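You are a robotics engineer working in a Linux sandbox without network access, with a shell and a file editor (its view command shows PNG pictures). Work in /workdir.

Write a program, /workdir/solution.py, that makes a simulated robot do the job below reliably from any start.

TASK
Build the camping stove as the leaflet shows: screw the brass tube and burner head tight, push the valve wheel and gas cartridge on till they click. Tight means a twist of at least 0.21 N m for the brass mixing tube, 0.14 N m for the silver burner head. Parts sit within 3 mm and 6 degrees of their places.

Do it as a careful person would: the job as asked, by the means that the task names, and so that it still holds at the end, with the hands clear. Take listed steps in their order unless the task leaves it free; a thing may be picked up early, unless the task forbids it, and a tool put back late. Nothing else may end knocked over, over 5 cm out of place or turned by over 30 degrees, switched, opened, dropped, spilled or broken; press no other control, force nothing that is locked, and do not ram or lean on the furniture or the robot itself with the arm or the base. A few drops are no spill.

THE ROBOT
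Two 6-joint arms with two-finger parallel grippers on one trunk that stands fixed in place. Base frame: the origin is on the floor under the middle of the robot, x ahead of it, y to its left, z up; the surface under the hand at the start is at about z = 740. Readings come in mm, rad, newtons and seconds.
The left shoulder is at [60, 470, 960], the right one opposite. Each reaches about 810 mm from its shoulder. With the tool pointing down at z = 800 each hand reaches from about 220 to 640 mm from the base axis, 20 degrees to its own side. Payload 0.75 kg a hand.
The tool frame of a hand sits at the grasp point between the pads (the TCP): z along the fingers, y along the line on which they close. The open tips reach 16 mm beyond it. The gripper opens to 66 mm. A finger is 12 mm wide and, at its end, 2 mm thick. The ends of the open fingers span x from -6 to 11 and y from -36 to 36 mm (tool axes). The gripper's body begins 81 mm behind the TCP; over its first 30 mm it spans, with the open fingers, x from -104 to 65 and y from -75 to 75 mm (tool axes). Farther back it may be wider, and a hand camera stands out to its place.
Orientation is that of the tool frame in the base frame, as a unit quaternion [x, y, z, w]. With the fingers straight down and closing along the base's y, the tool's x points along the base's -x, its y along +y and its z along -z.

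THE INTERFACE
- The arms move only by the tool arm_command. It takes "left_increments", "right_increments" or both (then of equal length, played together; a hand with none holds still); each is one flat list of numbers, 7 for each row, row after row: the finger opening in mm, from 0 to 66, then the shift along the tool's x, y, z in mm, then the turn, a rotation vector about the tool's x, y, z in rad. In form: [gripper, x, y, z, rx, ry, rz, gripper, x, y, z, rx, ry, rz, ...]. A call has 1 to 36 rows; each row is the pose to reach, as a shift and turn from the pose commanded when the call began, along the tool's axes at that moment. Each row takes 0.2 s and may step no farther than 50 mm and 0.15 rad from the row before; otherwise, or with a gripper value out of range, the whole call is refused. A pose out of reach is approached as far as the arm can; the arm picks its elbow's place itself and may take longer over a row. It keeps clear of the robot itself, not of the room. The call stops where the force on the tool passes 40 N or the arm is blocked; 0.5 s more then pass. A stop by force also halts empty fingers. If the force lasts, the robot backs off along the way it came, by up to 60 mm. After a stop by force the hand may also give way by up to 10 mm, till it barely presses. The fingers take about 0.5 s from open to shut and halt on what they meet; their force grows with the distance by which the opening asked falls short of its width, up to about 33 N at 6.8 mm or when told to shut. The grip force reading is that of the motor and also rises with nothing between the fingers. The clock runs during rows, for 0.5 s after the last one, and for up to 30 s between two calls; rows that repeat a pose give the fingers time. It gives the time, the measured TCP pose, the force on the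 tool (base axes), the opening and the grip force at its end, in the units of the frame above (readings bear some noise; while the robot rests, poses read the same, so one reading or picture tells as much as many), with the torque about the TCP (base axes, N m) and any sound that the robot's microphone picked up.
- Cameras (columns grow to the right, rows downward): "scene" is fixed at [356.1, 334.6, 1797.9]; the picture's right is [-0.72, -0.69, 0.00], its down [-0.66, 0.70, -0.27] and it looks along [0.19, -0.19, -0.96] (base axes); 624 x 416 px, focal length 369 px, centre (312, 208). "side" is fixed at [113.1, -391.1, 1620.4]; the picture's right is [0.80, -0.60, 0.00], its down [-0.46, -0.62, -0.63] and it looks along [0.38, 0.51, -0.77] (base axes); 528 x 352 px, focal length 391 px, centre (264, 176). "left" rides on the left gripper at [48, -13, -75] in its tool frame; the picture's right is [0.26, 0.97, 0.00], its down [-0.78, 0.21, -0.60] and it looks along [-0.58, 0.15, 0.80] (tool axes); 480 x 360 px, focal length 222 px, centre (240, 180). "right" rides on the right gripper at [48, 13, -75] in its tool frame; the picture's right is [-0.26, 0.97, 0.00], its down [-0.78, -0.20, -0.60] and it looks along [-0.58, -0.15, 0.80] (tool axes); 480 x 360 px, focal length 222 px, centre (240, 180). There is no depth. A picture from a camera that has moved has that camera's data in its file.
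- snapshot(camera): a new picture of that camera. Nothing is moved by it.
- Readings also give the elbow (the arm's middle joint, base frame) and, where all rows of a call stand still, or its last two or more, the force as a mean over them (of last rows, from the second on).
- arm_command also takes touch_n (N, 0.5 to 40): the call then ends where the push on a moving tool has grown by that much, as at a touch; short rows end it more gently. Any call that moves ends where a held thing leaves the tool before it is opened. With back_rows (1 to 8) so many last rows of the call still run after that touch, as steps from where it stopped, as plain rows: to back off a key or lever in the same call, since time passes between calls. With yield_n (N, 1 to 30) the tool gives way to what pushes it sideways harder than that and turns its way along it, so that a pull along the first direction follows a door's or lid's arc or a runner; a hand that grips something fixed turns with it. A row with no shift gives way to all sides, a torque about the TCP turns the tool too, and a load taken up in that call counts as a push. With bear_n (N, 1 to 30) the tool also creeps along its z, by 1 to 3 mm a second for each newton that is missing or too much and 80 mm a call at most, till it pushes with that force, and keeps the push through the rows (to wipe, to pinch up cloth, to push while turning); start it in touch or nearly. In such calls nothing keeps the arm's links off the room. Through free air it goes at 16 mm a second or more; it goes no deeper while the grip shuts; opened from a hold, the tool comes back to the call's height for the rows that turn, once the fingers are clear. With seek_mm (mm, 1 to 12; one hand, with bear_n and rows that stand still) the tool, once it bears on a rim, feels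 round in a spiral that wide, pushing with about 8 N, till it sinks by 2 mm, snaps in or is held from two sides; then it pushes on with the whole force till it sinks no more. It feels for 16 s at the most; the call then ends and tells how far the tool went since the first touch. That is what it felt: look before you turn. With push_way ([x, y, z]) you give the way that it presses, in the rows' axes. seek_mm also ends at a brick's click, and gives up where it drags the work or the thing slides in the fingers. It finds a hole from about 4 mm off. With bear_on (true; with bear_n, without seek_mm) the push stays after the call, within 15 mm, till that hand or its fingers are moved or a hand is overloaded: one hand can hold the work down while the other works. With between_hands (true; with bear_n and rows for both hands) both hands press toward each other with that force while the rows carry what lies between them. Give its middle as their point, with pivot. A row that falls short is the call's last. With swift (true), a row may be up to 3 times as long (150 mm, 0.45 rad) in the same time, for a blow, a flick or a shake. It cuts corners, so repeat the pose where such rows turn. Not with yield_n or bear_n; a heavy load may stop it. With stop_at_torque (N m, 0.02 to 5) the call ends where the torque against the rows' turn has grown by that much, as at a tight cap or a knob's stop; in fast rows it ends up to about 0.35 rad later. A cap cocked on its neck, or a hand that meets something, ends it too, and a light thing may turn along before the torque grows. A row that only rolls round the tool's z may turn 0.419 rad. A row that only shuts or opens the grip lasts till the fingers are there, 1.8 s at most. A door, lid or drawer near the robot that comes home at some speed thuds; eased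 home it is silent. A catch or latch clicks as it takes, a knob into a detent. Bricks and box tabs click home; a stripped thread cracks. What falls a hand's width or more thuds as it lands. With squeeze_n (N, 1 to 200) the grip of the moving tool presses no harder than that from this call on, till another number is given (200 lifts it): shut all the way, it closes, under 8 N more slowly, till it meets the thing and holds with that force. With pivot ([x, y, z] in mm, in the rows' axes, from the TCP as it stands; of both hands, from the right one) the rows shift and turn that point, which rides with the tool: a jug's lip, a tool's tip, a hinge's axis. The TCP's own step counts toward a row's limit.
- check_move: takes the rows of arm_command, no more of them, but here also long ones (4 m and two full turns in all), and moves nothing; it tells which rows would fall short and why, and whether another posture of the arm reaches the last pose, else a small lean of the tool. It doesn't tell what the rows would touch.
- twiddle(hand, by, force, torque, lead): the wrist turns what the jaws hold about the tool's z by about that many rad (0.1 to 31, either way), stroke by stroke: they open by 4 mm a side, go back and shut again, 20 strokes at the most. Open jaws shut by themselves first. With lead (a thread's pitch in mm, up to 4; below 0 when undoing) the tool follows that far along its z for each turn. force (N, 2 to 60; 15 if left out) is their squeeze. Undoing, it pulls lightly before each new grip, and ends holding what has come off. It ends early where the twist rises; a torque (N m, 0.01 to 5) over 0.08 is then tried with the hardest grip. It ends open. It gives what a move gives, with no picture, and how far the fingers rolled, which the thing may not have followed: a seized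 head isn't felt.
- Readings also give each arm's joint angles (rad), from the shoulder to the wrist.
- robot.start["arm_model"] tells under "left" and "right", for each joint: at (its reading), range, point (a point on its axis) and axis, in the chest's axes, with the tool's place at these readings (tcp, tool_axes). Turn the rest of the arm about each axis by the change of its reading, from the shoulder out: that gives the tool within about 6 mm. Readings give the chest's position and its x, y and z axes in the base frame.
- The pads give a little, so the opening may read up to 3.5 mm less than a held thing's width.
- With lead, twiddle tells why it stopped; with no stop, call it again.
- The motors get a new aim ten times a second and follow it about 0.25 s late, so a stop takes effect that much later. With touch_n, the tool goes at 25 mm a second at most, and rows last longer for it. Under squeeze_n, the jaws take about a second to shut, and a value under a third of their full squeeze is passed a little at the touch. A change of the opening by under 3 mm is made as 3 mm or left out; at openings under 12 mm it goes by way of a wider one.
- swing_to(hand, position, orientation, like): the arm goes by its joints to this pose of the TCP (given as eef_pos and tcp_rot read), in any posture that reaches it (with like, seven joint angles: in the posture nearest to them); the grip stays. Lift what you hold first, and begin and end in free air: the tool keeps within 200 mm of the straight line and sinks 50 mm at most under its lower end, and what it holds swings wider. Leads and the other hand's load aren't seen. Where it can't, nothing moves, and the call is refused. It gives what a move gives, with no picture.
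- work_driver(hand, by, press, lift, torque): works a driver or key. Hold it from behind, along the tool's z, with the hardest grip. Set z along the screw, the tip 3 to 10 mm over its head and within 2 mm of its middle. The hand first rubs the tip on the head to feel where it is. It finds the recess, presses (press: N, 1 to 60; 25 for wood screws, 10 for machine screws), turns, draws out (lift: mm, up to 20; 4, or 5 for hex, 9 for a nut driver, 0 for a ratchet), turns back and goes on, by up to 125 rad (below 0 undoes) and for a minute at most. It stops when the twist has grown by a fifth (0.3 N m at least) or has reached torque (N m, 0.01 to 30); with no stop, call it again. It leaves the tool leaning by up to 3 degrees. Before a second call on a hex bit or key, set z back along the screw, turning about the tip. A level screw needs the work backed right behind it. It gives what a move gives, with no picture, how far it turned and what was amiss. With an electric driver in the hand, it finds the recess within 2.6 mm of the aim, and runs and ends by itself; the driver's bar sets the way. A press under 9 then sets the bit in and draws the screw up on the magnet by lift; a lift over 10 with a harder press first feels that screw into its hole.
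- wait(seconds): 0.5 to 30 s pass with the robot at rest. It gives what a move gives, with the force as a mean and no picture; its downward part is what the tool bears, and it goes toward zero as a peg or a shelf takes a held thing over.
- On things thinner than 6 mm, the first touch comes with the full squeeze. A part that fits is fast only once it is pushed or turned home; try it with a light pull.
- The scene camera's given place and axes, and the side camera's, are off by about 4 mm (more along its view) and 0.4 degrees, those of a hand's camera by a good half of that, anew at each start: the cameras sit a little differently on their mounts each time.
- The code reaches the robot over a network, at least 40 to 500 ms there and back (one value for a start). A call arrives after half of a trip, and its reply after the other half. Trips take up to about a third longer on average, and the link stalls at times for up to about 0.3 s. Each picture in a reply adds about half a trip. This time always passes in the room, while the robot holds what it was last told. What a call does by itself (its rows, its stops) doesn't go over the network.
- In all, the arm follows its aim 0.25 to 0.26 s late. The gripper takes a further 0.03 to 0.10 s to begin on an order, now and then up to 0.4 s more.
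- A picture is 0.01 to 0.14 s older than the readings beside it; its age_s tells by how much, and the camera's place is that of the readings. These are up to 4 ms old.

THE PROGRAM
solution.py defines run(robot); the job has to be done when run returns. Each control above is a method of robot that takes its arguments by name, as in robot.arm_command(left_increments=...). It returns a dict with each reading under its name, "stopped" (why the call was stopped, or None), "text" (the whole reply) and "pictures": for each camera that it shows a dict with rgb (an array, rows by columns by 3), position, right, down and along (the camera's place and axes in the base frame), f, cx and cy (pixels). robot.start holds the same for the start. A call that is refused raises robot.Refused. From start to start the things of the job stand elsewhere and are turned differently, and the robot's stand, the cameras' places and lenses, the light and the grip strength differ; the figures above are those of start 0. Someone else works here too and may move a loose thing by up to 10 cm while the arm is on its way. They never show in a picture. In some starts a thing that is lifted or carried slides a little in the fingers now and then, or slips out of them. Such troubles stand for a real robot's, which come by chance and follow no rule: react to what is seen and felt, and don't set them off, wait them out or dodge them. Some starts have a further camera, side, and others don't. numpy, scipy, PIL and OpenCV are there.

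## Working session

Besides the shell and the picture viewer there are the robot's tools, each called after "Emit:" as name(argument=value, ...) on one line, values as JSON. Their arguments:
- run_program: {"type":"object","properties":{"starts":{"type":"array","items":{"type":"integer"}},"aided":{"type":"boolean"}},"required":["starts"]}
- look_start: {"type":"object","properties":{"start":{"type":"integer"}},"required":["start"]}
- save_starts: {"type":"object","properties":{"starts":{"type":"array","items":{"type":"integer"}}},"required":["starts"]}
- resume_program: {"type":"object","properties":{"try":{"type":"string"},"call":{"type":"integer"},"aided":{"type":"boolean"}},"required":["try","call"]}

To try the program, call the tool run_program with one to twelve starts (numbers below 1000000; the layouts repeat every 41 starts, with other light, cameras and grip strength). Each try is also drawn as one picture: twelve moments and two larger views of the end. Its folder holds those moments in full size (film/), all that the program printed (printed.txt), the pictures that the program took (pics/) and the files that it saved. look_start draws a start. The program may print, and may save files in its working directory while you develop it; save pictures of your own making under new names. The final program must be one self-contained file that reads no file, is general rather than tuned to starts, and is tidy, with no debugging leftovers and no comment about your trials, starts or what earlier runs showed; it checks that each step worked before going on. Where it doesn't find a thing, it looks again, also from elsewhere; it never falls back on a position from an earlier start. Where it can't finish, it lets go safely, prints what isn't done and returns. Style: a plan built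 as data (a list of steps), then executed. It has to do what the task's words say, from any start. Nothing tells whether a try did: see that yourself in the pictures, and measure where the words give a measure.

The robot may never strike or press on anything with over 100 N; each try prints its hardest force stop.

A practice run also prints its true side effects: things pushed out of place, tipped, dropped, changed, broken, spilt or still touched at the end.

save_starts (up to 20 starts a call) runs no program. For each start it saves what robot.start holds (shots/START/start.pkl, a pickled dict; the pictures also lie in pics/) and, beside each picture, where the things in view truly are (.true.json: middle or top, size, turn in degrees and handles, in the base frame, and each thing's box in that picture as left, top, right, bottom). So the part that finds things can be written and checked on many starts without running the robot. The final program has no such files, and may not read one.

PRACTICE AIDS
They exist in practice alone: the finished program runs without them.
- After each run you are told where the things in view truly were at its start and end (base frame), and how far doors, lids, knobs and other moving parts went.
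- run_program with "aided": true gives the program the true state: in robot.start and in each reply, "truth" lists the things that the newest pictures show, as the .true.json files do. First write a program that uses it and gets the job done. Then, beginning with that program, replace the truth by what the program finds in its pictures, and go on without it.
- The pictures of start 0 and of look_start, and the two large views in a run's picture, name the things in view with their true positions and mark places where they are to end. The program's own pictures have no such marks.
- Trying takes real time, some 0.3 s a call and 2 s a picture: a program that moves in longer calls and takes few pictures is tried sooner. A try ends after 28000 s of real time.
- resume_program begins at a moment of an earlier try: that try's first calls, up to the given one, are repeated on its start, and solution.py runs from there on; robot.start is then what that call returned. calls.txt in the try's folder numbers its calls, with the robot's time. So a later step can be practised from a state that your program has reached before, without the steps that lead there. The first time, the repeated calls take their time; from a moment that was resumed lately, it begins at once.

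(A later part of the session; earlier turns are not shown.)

```bash
cd /workdir && cat src/i_skill.py
```

```text
# ---------------------------------------------------------------- taking and carrying
STAGE = np.array([350.0, 0, 930])  # where one hand shows a part to the other, in the base frame


class Carrier:
    """Takes parts, passes them on and sets them down."""

    def __init__(self, robot):
        self.robot, self.bench = robot, Bench(robot)
        self.things, self.planner, self.finder = self.bench.things, Planner(self.bench), Finder(self.bench)

    def hover(self, arm, T, near=None):
        """Takes a hand through free air to a pose, in a posture like near."""
        if arm.held and arm.held.shape is CARTRIDGE:
            arm.haul()
        q = arm.solve(T, near)
        try:
            if q is None:
                raise Trouble(f"the {arm.side} hand can't reach that far")
            self.bench.travel(arm, q)
        except Trouble:
            self.planner.awkward += [(arm, near)] * (near is not None)
            raise

    def pick(self, thing, way):
        """Takes a part in the planned way: from where it stands, or from the other hand."""
        arm, giver, out = way.arm, thing.holder, way_out(thing)
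        if giver is arm:
            return
        self.seize(thing, way)
        if giver:
            self.withdraw(giver, SORTS[thing.shape].opening)
            self.bench.park(giver)
        elif SORTS[thing.shape].flat:  # straight out from between its neighbours
            arm.glide(pose(3 * out) @ arm.tool(), partly=True, pace=0.4, free=False)
        elif thing.shape is not CARTRIDGE or arm.chain.stretch(arm.chain.tool(arm.q)) < 545:
            arm.glide(pose(out) @ arm.tool(), pace=0.4, free=False)
        NOTE("lifted", thing.T[2, 3], arm.gap)

    def seize(self, thing, way):
        """Shuts a hand on a part."""
        arm, bench, sort, giver = way.arm, self.bench, SORTS[thing.shape], thing.holder
        thing.relabel(way.turn)
        if not giver:
            bench.park(bench.other(arm))
        arm.opening = sort.opening
        self.hover(arm, thing.T @ way.grasp @ shift(z=-45), way.q)
        for back in (12, 0) if sort.flat else (20, 8, 0):
            picture = bench.look(arm)
            # A plate shows only its edge from here; the fingers will set it straight.
            if not sort.flat and not bench.measure(arm, picture, thing, sort.doubt, least=0.35):
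                thing.lose()
                raise Trouble(f"the {thing.name} isn't where it was")
            arm.glide(thing.T @ way.grasp @ shift(z=-back), pace=0.5)
        arm.settle(thing.T @ way.grasp)
        arm.grip(0)
        NOTE("pick", arm.side, thing.name, "gap", arm.gap, "off", gap(thing.T @ way.grasp, arm.tool()) * [1, 1, 1, 57, 57, 57])
        arm.least_gap = max(0.25, sort.width - 4.5)
        if not arm.least_gap < arm.gap < sort.width + 2:
            if not giver:
                thing.lose()
            raise Trouble(f"the fingers shut to {arm.gap:.0f} mm on the {thing.name}")
        self.take(arm, thing)

    def take(self, arm, thing):
        """Notes that the hand holds a part, which the fingers have centred and set straight."""
        rest = inv(arm.tool()) @ thing.T
        held = put(inv(rest), PADS) * [SORTS[thing.shape].flat, 0, 1]
        at = put(rest, held) * [1, 0, 1]
        rest = pose(R=rot(np.cross(rest[:3, 1] * np.sign(rest[1, 1]), EY))) @ rest
        rest[:3, 3] += at - put(rest, held)
        thing.bearer, thing.rest, thing.misses, arm.held = arm, rest, [], thing
        thing.cov = self.in_hand(thing, 0.6, 0.8)

    def in_hand(self, thing, slide, swing):
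        """The doubt about a held part that may slide (mm) and swing (degrees) between the pads."""
        return carried(spread(slide, 0.2, slide, 0.3, swing, 0.3), pose(-PADS) @ thing.rest)

    def check_hold(self, arm, picture, slide=1.2):
        """Sees how the held part sits in the fingers: about as it did, or slid. A plate shows only its edge."""
        thing = arm.held
        doubts = [(0.3, 0.4)] if SORTS[thing.shape].flat else [(slide, 2.5), (4, 7)]
        self.bench.measure(arm, picture, thing, *[self.in_hand(thing, *doubt) for doubt in doubts], least=0.33)

    def show(self, thing):
        """Holds a plate up for the other hand's camera, which sees its face, and so how it sits in the fingers."""
        bench, arm = self.bench, thing.holder
        other, point = bench.other(arm), put(inv(arm.board), STAGE)
        tool = pose(point) @ turn(EZ, arm.bearing(point)) @ turn(EY, -0.75) @ DOWN @ shift(z=-25)
        self.hover(arm, tool @ turn(EZ, 0.55 * np.sign(other.chain.shoulder[1])))
        bench.look(arm)
        other.opening = 66.0
        self.hover(other, other.viewing(point, other.bearing(point), 0.65, 205, 140))
        picture, across = bench.look(other), spread(0.8, 0.8, 0.8, 0.4, 0.4, 0.4)
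        doubts = [thing.cov + self.in_hand(thing, slide, 2.5 * slide) for slide in (0.5, 1.5, 5)]
        fits = [bench.fit(other, picture, thing, cov=doubt + 2 * across) for doubt in doubts]
        fit = max(fits, key=lambda fit: fit.merit)
        TRACE("shown", other, fit)
        if fit.support > 0.45:
            odds = [-fit.x @ np.linalg.solve(d + across, fit.x) - np.linalg.slogdet(d + across)[1] for d in doubts]
            doubt = doubts[np.argmax(odds)]
            gain = doubt @ np.linalg.inv(doubt + across + fit.cov)
            NOTE("  shown", [d is doubt for d in doubts].index(True), gain @ fit.x * [1, 1, 1, 57, 57, 57])
            thing.rest, thing.cov = thing.rest @ nudge(gain @ fit.x), doubt - gain @ doubt
            if doubt is not doubts[0]:
                thing.misses = []
        bench.park(other)

    def withdraw(self, arm, opening):
        """Opens the hand and backs it away; off the cartridge, which it barely clears, squarely and in short steps."""
        arm.held = None
        arm.relax()
        arm.grip(opening)
        PEEK(self, arm, "open")
        start = tool = arm.tool()
        can = self.things["cartridge"].T
        if CARTRIDGE.distance(put(inv(can) @ tool, [PADS]), 5) < 5:
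            away = unit(can[:3, 2] * (can[:3, 2] @ tool[:3, 2]) - tool[:3, 2])
            for far in range(3, 31, 3):
                tool = pose(away * far) @ start
                arm.settle(tool, slack=(1.5, 0.4, 1.5), tries=3)
                NOTE("  step", far, gap(tool, arm.tool()) * [1, 1, 1, 57, 57, 57], arm.sounds)
        arm.glide(tool @ shift(z=-45), partly=True, pace=0.5, free=False)

    def let_go(self, thing, bearer, cov, T):
        arm = thing.holder
        thing.lay(bearer, cov, T)
        self.withdraw(arm, SORTS[thing.shape].opening)

    def set_down(self, thing, way):
        """Stands the held part on the board."""
        arm = way.arm
        self.hover(arm, pose(LIFT) @ way.T @ inv(thing.rest), way.q)
        self.check_hold(arm, self.bench.look(arm))
        arm.glide(shift(z=5) @ way.T @ inv(thing.rest), pace=0.5)
        for depth in (3, 6, 9):
            arm.glide(shift(z=-depth) @ way.T @ inv(thing.rest), pace=0.25, free=False)
            if thing.T[2, 3] - way.T[2, 3] > 2 - depth:
                break
        NOTE("set down", thing.name, gap(way.T, thing.T))
        if thing.T[2, 3] - way.T[2, 3] > 6 and not SORTS[thing.shape].flat:
            self.planner.blocked.append((way.T[:3, 3], 90))
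            raise Trouble(f"the {thing.name} doesn't come down on the board")
        self.let_go(thing, None, spread(2, 2, 0.2, 0.2, 0.2, 2), pose([*thing.T[:2, 3], way.T[2, 3]], way.T[:3, :3]))

    def pass_on(self, thing, giving, taking):
        """Hands a part from one hand to the other."""
        self.hover(giving.arm, giving.T @ inv(thing.rest), giving.q)
        self.check_hold(giving.arm, self.bench.look(giving.arm))
        self.pick(thing, taking)

    def fetch(self, thing, seat):
        """Gets a part into a hand that can bring it to its seat; gives the way to hold it there."""
        planner, flat = self.planner, SORTS[thing.shape].flat
        sets = planner.options(thing, seat.T, seat.out)
        for way in sets.values():
            way.cost += 2.5 * (flat and blind(way.grasp))
        for patience in (3, 50, 50, 50, 50):
            if flat and thing.holder:
                self.show(thing)
            takes = planner.takes(thing)
            if not takes or not sets:
                break
            cost, take, way = planner.direct(takes, planner.carries(thing, seat.T, seat.out) if thing.holder else sets)
            if cost > patience + easiest(takes) + easiest(sets):
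                relay, first, stop = (planner.meeting if flat else planner.halt)(thing, takes, sets)
                NOTE("relay", relay, "direct", cost)
                if relay + 1 < cost:
                    self.pick(thing, first)
                    if flat:
                        self.pass_on(thing, *stop)
                    else:
                        self.set_down(thing, stop)
                    continue
            if not take:
                break
            NOTE("direct", cost, "stretch", way.arm.chain.stretch(way.arm.chain.tool(way.q)), "tilt", np.arccos(-way.grasp[2, 2]) / DEG, "lean", way.lean[0, 2] / DEG)
            if thing.holder:
                return way
            self.pick(thing, take)
        raise Trouble(f"no hand can bring the {thing.name} to its place")


# ---------------------------------------------------------------- fitting parts together
NESTED = spread(0.7, 0.7, 0.4, 0.15, 0.15, 0.5)
JOLTED = spread(2, 2, 2, 2.5, 1, 1.5)


class Seat:
    """Where a part belongs on its bearer. It meets the rim that high (mm along z), and is inside below that.

    coaxing lists the moves that lead it over the rim: to a depth (with a turn), or with a force.
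    play is how far (degrees) it may lean to one side; not to two at once.
    """

    def __init__(self, bearer, rest, rim, inside, coaxing, play=5.3):
        self.bearer, self.rest, self.rim, self.inside = bearer, rest, rim, inside
        self.coaxing, self.play = coaxing, play
        self.lift, self.lean = LIFT * (1 - self.T[2, 2]), np.eye(4)
        self.out = self.T[:3, 2] * (rim + 8) + self.lift

    @property
    def T(self):
        return self.bearer.T @ self.rest

    def at(self, spot, height, angle=0.0):
        """The pose of a part on its way in: at a spot beside the axis, at a height, turned by an angle."""
        return self.T @ shift(*spot, height) @ turn(EZ, angle) @ self.lean

    def contains(self, thing, reach=None):
        return np.linalg.norm(gap(self.T, thing.T)[:3]) < (reach or self.rim)

    def holds(self, off, lenience):
        """Whether a part that is off its seat by this shift and turn counts as sitting right."""
        lean = np.abs(off[3:5]) / DEG / self.play
        return (np.abs(off[:3]) < lenience * np.array([2.5, 2.5, 2.0])).all() and lean.max() < 1.42 * lenience \
            and np.hypot(*lean.clip(0, 1)) < 0.87 + 0.26 * lenience


class Fitter(Carrier):
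    """Leads parts into their seats and brings them home."""

    def sight(self, arm, seat):
        """Looks where the stove is; gives the picture."""
        bench = self.bench
        picture = bench.look(arm)
        bench.measure(arm, picture, self.things["body"], NESTED, JOLTED, least=0.4)
        if seat.bearer.shape is DISH:
            bench.measure(arm, picture, seat.bearer, spread(0.2, 0.2, 0.1, 0.1, 0.1, 0.5), least=0.4)
        return picture

    def toward(self, thing, seat, aim, height, angle=0.0, **options):
        """Brings the held part to a spot beside its seat's axis; gives where it is then."""
        thing.holder.glide(seat.at(aim, height, angle) @ inv(thing.rest), partly=True, **options)
        NOTE("  toward", aim, height, "->", gap(seat.T, thing.T) * [1, 1, 1, 57, 57, 57], thing.holder.reading("wrist_force"))
        return gap(seat.T, thing.T)[:3]

    def push(self, thing, seat, force, down=0.0):
        """Pushes the held part along its seat's axis with a force, and down with another; gives where it is then."""
        arm, at = thing.holder, gap(seat.T, thing.T)
        q = arm.solve(seat.at(at[:2] / 2, at[2] - 1) @ inv(thing.rest), arm.q)
        point = put(thing.rest, put(inv(thing.rest), PADS) * EZ)
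        arm.bear(arm.q if q is None else q, -force * seat.T[:3, 2] - down * EZ, point)
        NOTE("  push", force, down, "->", gap(seat.T, thing.T) * [1, 1, 1, 57, 57, 57], arm.reading("wrist_force"), arm.reading("moment"))
        return gap(seat.T, thing.T)[:3]

    def gate(self, thing, way, seat):
        """The tool's pose from which the held part goes straight toward its seat; as far out as is easy."""
        arm = way.arm
        for far in (60, 45, 30, 16):
            T = pose(seat.lift) @ seat.at((0, 0), seat.rim + far) @ inv(thing.rest)
            q = arm.solve(T, way.q)
            if q is not None and self.planner.strain(arm, q) < self.planner.strain(arm, way.q) + 1 \
                    and self.bench.clearance(arm, q, load=(thing.shape, thing.rest)) > 7:
                break
        return T

    def likeliest(self, thing):
        """Where the seat's axis most likely lies, given the spots at which the part has stood on the rim."""
        spots = lattice((-6, 6), (-6, 6), 0, 0.25)[..., :2]
        play = np.array([1.7 if SORTS[thing.shape].flat else 1.2, 1.2])
        odds = (1 + ((spots / play) ** 2).sum(2)) ** -2
        for at in thing.misses:
            odds *= 1 - 0.65 * np.exp(-(((spots - at) / play) ** 4).sum(2))
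        return spots.reshape(-1, 2)[cv2.GaussianBlur(odds, (0, 0), 3.5).argmax()]

    def insert(self, thing, way, seat):
        """Leads the held part into its seat. Where it stands on the rim, the next likeliest spot is tried."""
        arm, flat, drift = way.arm, SORTS[thing.shape].flat, np.zeros(2)
        thing.relabel(inv(way.turn))
        seat.lean = way.lean
        self.hover(arm, self.gate(thing, way, seat), way.q)
        self.check_hold(arm, self.sight(arm, seat))
        self.toward(thing, seat, drift, seat.rim + 10, pace=0.4)
        for n in range(2 if flat else 8):
            aim, stops = self.likeliest(thing), []
            self.toward(thing, seat, aim - drift, seat.rim + 5, pace=0.3)
            self.check_hold(arm, self.sight(arm, seat), 0.4 if n else 1.2)
            arm.settle(seat.at(aim - drift, seat.rim + 3), thing.rest, slack=(0.6, 0.45, 1.5))
            NOTE("  try", n, aim, drift, gap(seat.T, thing.T)[:3])
            for kind, amount, angle in seat.coaxing:
                if kind == "depth":
                    stops.append(self.toward(thing, seat, aim - drift, seat.rim - amount, angle, pace=0.2, free=False))
                else:
                    stops.append(self.push(thing, seat, amount, seat.lift[2] / 7))
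                if stops[-1][2] < seat.inside:
                    # A plate may have gone down beside its socket.
                    if not flat or abs(stops[-1][1]) < 2.7:
                        return
                    break
            thing.misses += [at[:2] for at in stops]
            drift = (drift + 0.4 * (stops[0][:2] - aim).clip(-2, 2)).clip(-2, 2)
            arm.relax()
            self.toward(thing, seat, stops[0][:2] / (1 + flat), seat.rim + 11, pace=0.4, free=False)
            if flat and abs(stops[-1][2] - seat.rim) > 2.5:  # it has moved in the fingers
                break
        raise Trouble(f"the {thing.name} doesn't go into its seat")

    def hold(self, thing):
        """Sees to it that a hand holds a part where it is."""
        if not thing.holder:
            ways = self.planner.options(thing, thing.T, 0 * LIFT).values()
            if not ways:
                raise Trouble(f"no hand gets at the {thing.name}")
            way = min(ways, key=lambda way: way.cost)
            self.seize(thing, way)
            thing.relabel(inv(way.turn))

    def leave(self, thing, seat):
        """Lets go of a part in its seat, and sees that it stays there; if in doubt, from other sides too."""
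        arm = thing.holder
        self.let_go(thing, seat.bearer, SORTS[thing.shape].doubt, seat.T)
        found = [self.seat_fit(arm, self.sight(arm, seat), thing, seat)]
        if found[0] is None or not seat.holds(found[0], 1.5):
            found = self.look_round(arm, {thing: seat})[thing]
        if not self.judge(thing, seat, found):
            raise Trouble(f"the {thing.name} doesn't sit right")

    def seat_fit(self, arm, picture, thing, seat):
        """How far a part is off its seat by a picture, or None; a plate has the play to lean to either side."""
        pivot, flat = shift(z=4), SORTS[thing.shape].flat
        doubt = carried(spread(0.6, 0.4, 1 if flat else 2.5, 1.5, 4, 1.0), inv(pivot))
        fits = [self.bench.fit(arm, picture, thing, seat.T @ pivot @ turn(EX, lean * DEG) @ inv(pivot), doubt)
                for lean in ((-4.5, 0, 4.5) if flat else (0,))]
        fit = max(fits, key=lambda fit: fit.support)
        TRACE(thing.name, arm, fit)
        NOTE("seated", thing.name, gap(seat.T, arm.camera() @ fit.T) * [1, 1, 1, 57, 57, 57], np.sqrt(np.diag(fit.cov)[[2, 4]]) * [1, 57], fit.support)
        return gap(seat.T, arm.camera() @ fit.T) if fit.support > 0.42 and fit.count > 20 else None

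    def look_round(self, arm, seats):
        """Looks at some parts in their seats from above and from two sides; gives what each view tells of each."""
        bench, found = self.bench, {thing: [] for thing in seats}
        point = np.mean([seat.T[:3, 3] for seat in seats.values()], 0) + [0, 0, 30]
        bench.park(bench.other(arm))
        arm.opening = 66.0
        for heading, tilt in ((0.8, 0.2), (0, -0.4), (-0.8, 0.2)):
            if bench.visit(arm, point, heading, tilt, 190):
                picture = self.sight(arm, next(iter(seats.values())))
                for thing, seat in seats.items():
                    found[thing].append(self.seat_fit(arm, picture, thing, seat))
        return found

    def judge(self, thing, seat, found):
        """Notes where a part is by some views, and tells whether it sits right."""
        seen = [off for off in found if off is not None]
        if not seen:
            thing.lose()
            return False
        off = np.median(seen, 0)
        thing.lay(seat.bearer, spread(0.4, 0.4, 0.4, 1, 1, 0.5), seat.T @ nudge(off))
        NOTE("judged", thing.name, off * [1, 1, 1, 57, 57, 57], len(seen))
        return seat.holds(off, 1 if len(seen) > 1 else 1.5)

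    def lay_in(self, thing, seat):
        """Lets a part down to the floor of its seat, and sets it straight there."""
        self.hold(thing)
        if SORTS[thing.shape].flat:
            for depth in (1, 3):
                if self.toward(thing, seat, gap(seat.T, thing.T)[:2] / 3, -depth, pace=0.2, free=False)[2] < 2:
                    break
        else:
            self.push(thing, seat, 5)
        self.leave(thing, seat)

    def screw_on(self, thing, seat, thread, twist, least):
        """Stands a part on its thread and screws it down, if possible to twist, and at least to least (N m)."""
        if thing.holder:
            self.push(thing, seat, 5)
            self.let_go(thing, seat.bearer, spread(0.3, 0.3, 1, 0.3, 0.3, 0.01), seat.T @ shift(z=thread))
        reached = self.screw(thing, seat, twist)
        NOTE("most", reached)
        if reached < least:
            raise Trouble(f"the {thing.name} has only come to {reached:.2f} N m")
        thing.lay(seat.bearer, FIRM, seat.T)

    def swing(self, arm, axis, tool, start, end, **options):
        """Takes the tool round the z axis of a frame, between two angles from its pose tool."""
        q, path = arm.q, []
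        for angle in np.linspace(start, end, int(abs(end - start) / 0.05) + 2)[1:]:
            q = arm.solve(axis @ turn(EZ, angle) @ inv(axis) @ tool, q)
            if q is None:
                break
            path.append(q)
        if path:
            arm.follow(path, **options)

    def twist(self, arm):
        """The twist that the hand puts on an upright part: the torque on its last joint, less the friction."""
        along = arm.chain.tool(arm.q)[:3, 2]
        torques = [arm.reading("moment") @ along]
        while abs(np.mean(torques)) > 0.15 + 0.025 * len(torques) and len(torques) < 6:
            arm.note(self.robot.wait(seconds=0.5))
            torques.append(arm.reading("moment") @ along)
        return (np.mean(torques) * np.sign(along[2]) - 0.04) / abs(along[2])

    def screw(self, thing, seat, goal):
        """Turns a part on its thread, stroke by stroke, till the twist is goal; gives the most that it was."""
        sort, bench = SORTS[thing.shape], self.bench
        _, way, span = self.planner.stroke(thing)
        if way is None:
            raise Trouble(f"no hand can turn the {thing.name}")
        arm, most, spent = way.arm, 0.0, 0.0
        NOTE("stroke", arm.side, span, "tilt", np.arccos(-way.grasp[2, 2]) / DEG, way.q)
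        bench.park(bench.other(arm))
        arm.opening = sort.opening
        self.hover(arm, way.T @ way.grasp @ shift(z=-15), way.q)
        for _ in range(int(45 / span)):
            if not bench.measure(arm, self.sight(arm, seat), thing, spread(0.2, 0.2, 1, 0.3, 0.3, 0.01), least=0.33):
                thing.lose()
                raise Trouble(f"the {thing.name} isn't on its thread")
            height, axis = gap(seat.T, thing.T)[2], pose(thing.T[:3, 3])
            tool = axis @ way.turn @ way.grasp
            arm.glide(tool, pace=0.4)
            arm.settle(tool)
            arm.grip(0)
            angle = twist = 0.0
            while angle < span and most < goal:
                step = min(1.0 if height > 3 else 0.15 if twist > 0.09 else 0.35, span - angle + 1e-6)
                pressed = shift(z=-3 if height > 1.5 else -1) @ tool
                self.swing(arm, axis, pressed, -angle, -angle - step, pace=0.6, free=False)
                angle, twist = angle + step, self.twist(arm)
                NOTE("   turn", angle, "h", height, "twist", twist, "lag", (arm.aim - arm.q - arm.lag[:, 0])[5] * 1e3, gap(axis @ turn(EZ, -angle) @ inv(axis) @ tool, arm.tool())[:3], arm.reading("wrist_force"))
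                spent += step * (twist > 0.12)
                if height < 2.8 or spent > 1.5:
                    most = max(most, twist)
            arm.relax()
            arm.grip(sort.opening)
            if most >= goal or spent > 3:
                break
            self.swing(arm, axis, shift(z=1) @ tool, -angle, 0)
        self.withdraw(arm, sort.opening)
        return most

    def click_on(self, thing, seat):
        """Leaves the wheel on its stem and pushes it home."""
        if thing.holder:
            self.toward(thing, seat, (0, 0), -1, pace=0.2, free=False)
            self.let_go(thing, seat.bearer, FIRM, seat.T)
        if not self.bench.snapped():
            self.thumb(thing, seat)
        if not self.bench.snapped():
            raise Trouble(f"the {thing.name} doesn't click")
        thing.lay(seat.bearer, FIRM, seat.T)
        self.bed(seat)

    def thumb(self, thing, seat):
        """Pushes on the wheel's top with shut fingers till it snaps.

        The stove gives way till its gas socket rests on the board, and is eased back afterward.
        """
        way = min(self.planner.options(thing, thing.T, 0 * LIFT).values(), key=lambda way: way.cost, default=None)
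        if way is None:
            raise Trouble(f"no hand can push the {thing.name}")
        arm, R, hinge = way.arm, (way.T @ way.grasp)[:3, :3], seat.bearer.T @ shift(0, -50, 4)
        tip = np.array([3.2 - np.clip(30 * R[2, 0], -5.7, 5.7), 0, 17])

        def touching(lean, depth):
            top = put(hinge @ turn(EX, lean * DEG) @ inv(hinge) @ thing.T, (0, 0, 16.85 - depth))
            return pose(top - R @ tip, R)

        self.bench.park(self.bench.other(arm))
        arm.opening = SORTS[thing.shape].opening
        self.hover(arm, touching(0, -25), way.q)
        if not self.bench.measure(arm, self.sight(arm, seat), thing, spread(0.5, 0.5, 1.5, 0.5, 0.5, 0.01), least=0.3):
            thing.lose()
            raise Trouble(f"the {thing.name} isn't on its stem")
        arm.grip(0)
        arm.glide(touching(0, -5), pace=0.4)
        arm.settle(touching(0, -5))
        with suppress(Stopped):
            for lean in (0, 3, 6, 9):
                arm.glide(touching(lean, 2), pace=0.2, free=False)
            q = arm.q
            for force in range(12, 40, 3):
                if not self.bench.snapped():
                    arm.bear(q, rot(EX * 5 * DEG) @ -EZ * force, tip)
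                    NOTE("  thumb", force, gap(arm.tool(q), arm.tool())[:3], arm.reading("wrist_force"))
        arm.relax()
        for lean, depth in ((6, -1), (3, -1), (0, -1), (0, -30)):
            arm.glide(touching(lean, depth), pace=0.2 if depth > -5 else 0.5, free=False)

    def bed(self, seat):
        """Sees that the stove has come down level in its nest; if it has stuck, presses on the dish's far side."""
        bench, arm, body = self.bench, self.bench.left, seat.bearer
        bench.park(bench.right)
        arm.opening = 66.0
        bench.visit(arm, np.array([0, 10, 30]), -0.4, 0.2, 200)
        bench.measure(arm, bench.look(arm), body, JOLTED, least=0.4)
        NOTE("bed", gap(np.eye(4), body.T) * [1, 1, 1, 57, 57, 57])
        if body.T[2, 1] > 1.3 * DEG:
            spot = put(body.T, (0, 46, 53))
            tools = (pinch(spot, -tilt * DEG, arm.bearing(spot)) for tilt in range(0, 41, 10))
            tool = min(tools, key=lambda T: self.planner.strain(arm, arm.solve(shift(z=-10) @ T)))
            arm.opening = 0.0
            self.hover(arm, shift(z=30) @ tool)
            with suppress(Stopped):
                for height in (4, -8, -16):
                    arm.glide(shift(z=height) @ tool, pace=0.3, free=height > 0)
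                    NOTE("  press", height, arm.tool()[:3, 3] - tool[:3, 3], arm.reading("wrist_force"))
            arm.relax()
            arm.glide(shift(z=30) @ tool, pace=0.4, free=False)
            raise Trouble("the stove had stuck aslant in its nest")

    def plug_in(self, thing, seat):
        """Pushes the cartridge till it snaps home, and lays it on the board.

        It is held down meanwhile, or it would prise the stove up out of its nest.
        """
        self.hold(thing)
        for force in (8, 11, 14, *range(17, 46, 4)):
            if self.bench.snapped() or gap(seat.T, thing.T)[2] < -10:
                break
            with suppress(Stopped):
                self.push(thing, seat, force, max(3.5, force / 4))
        if not self.bench.snapped():
            raise Trouble(f"the {thing.name} doesn't click")
        PEEK(self, thing.holder, "snapped")
        for force, down in ((2, 12), (0, 12), (0, 4)):
            self.push(thing, seat, force, down)
        PEEK(self, thing.holder, "eased")
        self.leave(thing, seat)
        if not self.bench.snapped():
            raise Trouble(f"the {thing.name} has come off again")
        if abs(seat.bearer.T[2, 1]) > 1.2 * DEG:
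            raise Trouble("the stove has stuck aslant in its nest")
```

```bash
cd /workdir && cat src/j_plan.py
```

```text
# ---------------------------------------------------------------- the job
# Ways to coax a part over its seat's rim: (to a depth in mm, or with a force in N; amount; turn in rad).
STRAIGHT = [("depth", 6, 0), ("depth", 9, 0), ("force", 7, 0)]
GENTLE = [("depth", 6, 0), ("depth", 9, 0)]
TURNING = [("depth", 6, 0), ("depth", 9, -0.12), ("depth", 10, 0.12), ("depth", 10, 0), ("force", 14, 0)]
LEVEL = [("depth", 3, 0), ("force", 3, 0), ("force", 6, 0), ("force", 9, 0)]

# The leaflet's steps: the part, what bears it, its seat (pose, rim, inside, coaxing), and how it is brought home.
Step = namedtuple("Step", "part bearer seat finish options", defaults=[{}])
PLAN = [
    Step("dish", "body", (shift(z=38.44) @ turn(EZ, np.pi / 2), 10.8, 2.5, STRAIGHT), Fitter.lay_in),
    Step("tube", "body", (shift(z=50.44), 12.3, 6.5, TURNING), Fitter.screw_on,
         dict(thread=3.7, twist=0.26, least=0.16)),
    # The head sits on the tube, so its twist goes through the tube's thread, too.
    Step("head", "body", (shift(z=76.4), 9, 6.9, TURNING), Fitter.screw_on,
         dict(thread=5.5, twist=0.3, least=0.26)),
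    Step("wheel", "body", (shift(0, -94.1, 52.6), 9.9, 6, TURNING), Fitter.click_on),
    *[Step(f"pot arm {k + 1}", "dish", (ARM_MOUTHS[j] @ shift(z=-11), 11, 6.3, GENTLE), Fitter.lay_in)
      for k, j in enumerate((2, 0, 1))],
    *[Step(f"petal {k + 1}", "dish", (PETAL_MOUTHS[j] @ shift(z=-10), 10, 5.3, GENTLE), Fitter.lay_in)
      for k, j in enumerate((3, 2, 1, 0, 4, 5))],
    Step("cartridge", "body", (shift(0, -116.6, 33) @ turn(EX, np.pi / 2), 8.3, 6.2, LEVEL, 1.2), Fitter.plug_in),
]


class Builder(Fitter):
    """Gets ready, carries out the steps, and deals with what goes wrong."""

    CORNER = shift(165, -500)  # about which the board swings when it is pulled by its racks
    drawn = False  # whether that has been done

    def prepare(self):
        bench = self.bench
        for arm in bench.arms:
            arm.begin()
        self.finder.find_board()
        self.finder.survey()
        for arm in (bench.right, bench.left):
            self.attempt(lambda: self.calibrate(arm))
        for thing in self.things.values():
            thing.landmark = thing.shape is BOARD
            if thing.shape in (PETAL, POT_ARM):
                thing.rest = pose(thing.rest[:3, 3])
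        if bench.left.board[0, 3] > 490:
            self.draw_near()
        for step in PLAN[1:4]:
            with suppress(Trouble):  # it may lie under the dish
                self.attempt(lambda: self.find(self.things[step.part]), tries=3)
        self.attempt(self.make_room, PLAN[0])

    def calibrate(self, arm):
        """Looks at the stove and the racks from several sides, to learn how the readings err."""
        bench, seen = self.bench, 0
        bench.park(bench.other(arm))
        point = np.array([0, 50 if arm is bench.left else -30, 20])
        for heading, distance in ((0, 340), (1.0, 300), (-1.0, 290), (0, 230), (1.9, 260), (-1.9, 260), (-0.5, 200)):
            seen += bench.visit(arm, point, heading, 0.1, distance) and bench.look(arm).located
        if seen < 3:
            raise Trouble(f"the {arm.side} hand doesn't recognise the stove")

    def find(self, thing):
        """Looks for a loose part; draws the board near if a small one is hard to get at and that would help."""
        self.finder.locate(thing)
        if thing.shape in (TUBE, HEAD, WHEEL) and not self.drawn:
            board, now = self.bench.left.board, easiest(self.planner.takes(thing))
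            self.bench.shift_board(board @ self.CORNER @ turn(EZ, 5 * DEG) @ inv(self.CORNER))
            then = easiest(self.planner.takes(thing))
            self.bench.shift_board(board)
            NOTE("ease", thing.name, now, then)
            if now > max(3.5, then + 1):
                self.draw_near()
                self.finder.locate(thing)

    def draw_near(self):
        """Brings the stove's far side within the hands' reach."""
        self.drawn, first = True, self.finder.cameras[self.finder.fixed[0]]
        try:
            self.attempt(lambda: self.swing_board(first))
        except Trouble as trouble:
            print(f"Going on with the board where it is: {trouble}.")
            self.back_off(None)

    def swing_board(self, first):
        """Swings the board toward the robot by a rack, till the stove has gone 44 mm.

        first is where the scene camera was at first in the board's frame.
        """
        bench, arm, camera = self.bench, self.bench.left, self.finder.fixed[0]
        tool, corner = pinch(ARM_RACKS[-1][:3, 3] + 6.8 * EZ, -0.6, -np.pi / 2), self.CORNER
        bench.park(bench.right)
        arm.opening = 44.0
        self.hover(arm, tool @ shift(z=-75))
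        for back in (20, 0):
            if not bench.look(arm).located and back:
                arm.unsettle(3)
                raise Trouble("the board's racks aren't where they were")
            arm.glide(tool @ shift(z=-back), pace=0.5)
        arm.settle(tool)
        arm.grip(0)
        if not 22 < arm.gap < 30:
            raise Trouble("the fingers haven't got the board's rack")
        force, middle, was = 3.0, np.array([0, -34, 0]), self.finder.cameras[camera]
        try:
            for _ in range(40):
                now = self.finder.overview(camera, slid=4)[1]
                left = 44.5 - np.linalg.norm(put(first @ inv(now), middle) - middle)
                NOTE("pull", force, left, gap(inv(first), inv(now))[[0, 1, 5]] * [1, 1, 57], gap(tool, arm.tool()) * [1, 1, 1, 57, 57, 57], arm.reading("wrist_force"), arm.tool()[2, 3] - tool[2, 3])
                before = arm.tool()[:3, 3]
                if left < 2 or force > 25 or np.linalg.norm(before - tool[:3, 3]) > 85:
                    break
                lever, start, step = before - corner[:3, 3], tool[:3, 3] - corner[:3, 3], min(8, 1.3 * left)
                angle = np.arctan2(np.cross(start, lever)[2], start @ lever) + step / np.linalg.norm(lever)
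                q = arm.solve(corner @ turn(EZ, angle) @ inv(corner) @ tool, arm.q)
                if q is None:
                    break
                try:
                    arm.bear(q, force * unit(np.cross(EZ, lever)) - 3 * EZ, PADS, sliding=True)
                    force += 2.4 * (1 - np.linalg.norm(arm.tool()[:3, 3] - before) / step)
                except Stopped:
                    force *= 0.6
            arm.relax()
            arm.grip(44)
        finally:
            now = self.finder.overview(camera, slid=4)[1]
            bench.shift_board(arm.board @ was @ inv(now))
            self.finder.cameras = {camera: now}
            for hand in bench.arms:
                hand.unsettle(2)
        arm.glide(arm.tool() @ shift(z=-75), pace=0.5, free=False)

    def seat(self, step):
        return Seat(self.things[step.bearer], *step.seat)

    def move_aside(self, step, spot):
        """Stands a step's part elsewhere, well away from a spot."""
        planner, thing, seat = self.planner, self.things[step.part], self.seat(step)
        planner.blocked.append((spot, 125))
        _, take, stop = planner.halt(thing, planner.takes(thing), planner.options(thing, seat.T, seat.out))
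        planner.blocked.pop()
        NOTE("aside", thing.name, _, stop and stop.T[:2, 3])
        if take:
            self.pick(thing, take)
            self.set_down(thing, stop)
        elif thing.holder:
            raise Trouble(f"there is nowhere to stand the {thing.name}")

    def make_room(self):
        """Moves small parts that the growing stove would bar the way to, or that lie where the dish changes hands."""
        planner, dish, seat = self.planner, self.things["dish"], self.seat(PLAN[0])
        small, built = {self.things[step.part]: step for step in PLAN[1:4]}, {dish: seat.T}
        for thing, step in sorted(small.items(), key=lambda item: not item[0].holder):
            with self.bench.supposing(built):
                later = easiest(planner.takes(thing))
            if thing.holder or not thing.lost and later > min(easiest(planner.takes(thing)) + 3, 20):
                self.move_aside(step, np.zeros(3))
            built[thing] = self.seat(step).T
        sets, halt = planner.options(dish, seat.T, seat.out), planner.spots[0]
        for thing in sorted(small, key=lambda thing: np.linalg.norm(thing.spot - halt)):
            takes = planner.takes(dish)
            if not takes or thing.lost or planner.direct(takes, sets)[0] < 4 or planner.halt(dish, takes, sets)[0] < 15:
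                break
            self.move_aside(small[thing], halt)

    def carry_out(self, step):
        thing, seat = self.things[step.part], self.seat(step)
        NOTE("STEP", step.part)
        reach = seat.inside if step.finish is Fitter.lay_in else seat.rim
        if thing.lost or not (SORTS[thing.shape].flat or thing.holder or seat.contains(thing)):
            self.find(thing)
        if thing.holder or not seat.contains(thing, reach):
            way = self.fetch(thing, seat)
            self.bench.sounds.clear()
            self.insert(thing, way, seat)
        step.finish(self, thing, seat, **step.options)

    def review(self):
        """Looks over the parts that only stand in their sockets; gives the steps that have come undone."""
        NOTE("STEP", "review")
        steps = {self.things[step.part]: step for step in PLAN if step.bearer == "dish"}
        seats = {thing: self.seat(step) for thing, step in steps.items()}
        found = self.look_round(min(self.bench.arms, key=lambda arm: arm.distance(np.zeros(3))), seats)
        return [step for thing, step in steps.items() if not self.judge(thing, seats[thing], found[thing])]

    def attempt(self, action, step=None, tries=7):
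        """Does something, with several attempts if need be."""
        for more in reversed(range(tries)):
            try:
                return action()
            except Trouble as trouble:
                NOTE("TROUBLE", trouble)
                if not more:
                    raise
                print(f"Trying again: {trouble}.")
                self.back_off(step)

    def back_off(self, step):
        """Takes the hands out of the work; what is held stays held."""
        bench = self.bench
        for arm in sorted(bench.arms, key=lambda arm: arm.held is not None):
            with suppress(Trouble):
                if arm.held:
                    seat = self.seat(step)
                    out = seat.T[:3, 2] if seat.contains(arm.held, seat.rim + 20) else EZ
                    arm.relax()
                    arm.glide(pose(out * (50 if SORTS[arm.held.shape].flat else 25)) @ arm.tool(),
                              partly=True, pace=0.4, free=False)
                elif bench.clearance(arm, arm.q) < 15:
                    self.withdraw(arm, min(66, max(arm.opening, arm.gap + 18)))

    def put_away(self, thing):
        """Stands a held part on a free spot; failing that, lowers it as far as there is room and lets go there."""
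        arm = thing.holder
        for T in itertools.islice(self.planner.free_spots(thing), 30):
            for way in self.planner.carries(thing, T @ SORTS[thing.shape].rests[0], LIFT).values():
                with suppress(Trouble):
                    self.set_down(thing, way)
            if not arm.held:
                return
        path, load = arm.line(shift(z=-thing.height) @ arm.tool())[0], (thing.shape, thing.rest)
        path = list(itertools.takewhile(lambda q: self.bench.clearance(arm, q, load=load) > -2, path))
        if path:
            with suppress(Stopped):
                arm.follow(path, pace=0.3, free=False)
        self.let_go(thing, None, LYING, thing.T)

    def clear_away(self):
        """Puts down what is still held and takes the hands away."""
        for arm in self.bench.arms:
            with suppress(Trouble):
                if arm.held:
                    self.put_away(arm.held)
            with suppress(Trouble):
                self.bench.park(arm)


def run(robot):
    builder, steps = Builder(robot), list(PLAN)
    try:
        builder.prepare()
        for _ in range(3):
            if steps:
                while steps:
                    builder.attempt(lambda: builder.carry_out(steps[0]), steps[0])
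                    steps.pop(0)
                steps = builder.attempt(builder.review)
    except Trouble as trouble:
        print(f"Stopping: {trouble}.")
        builder.back_off(steps[0] if steps else None)
    builder.clear_away()
    print(f"Not done: {', '.join(step.part for step in steps)}." if steps else "The stove is built.")
```

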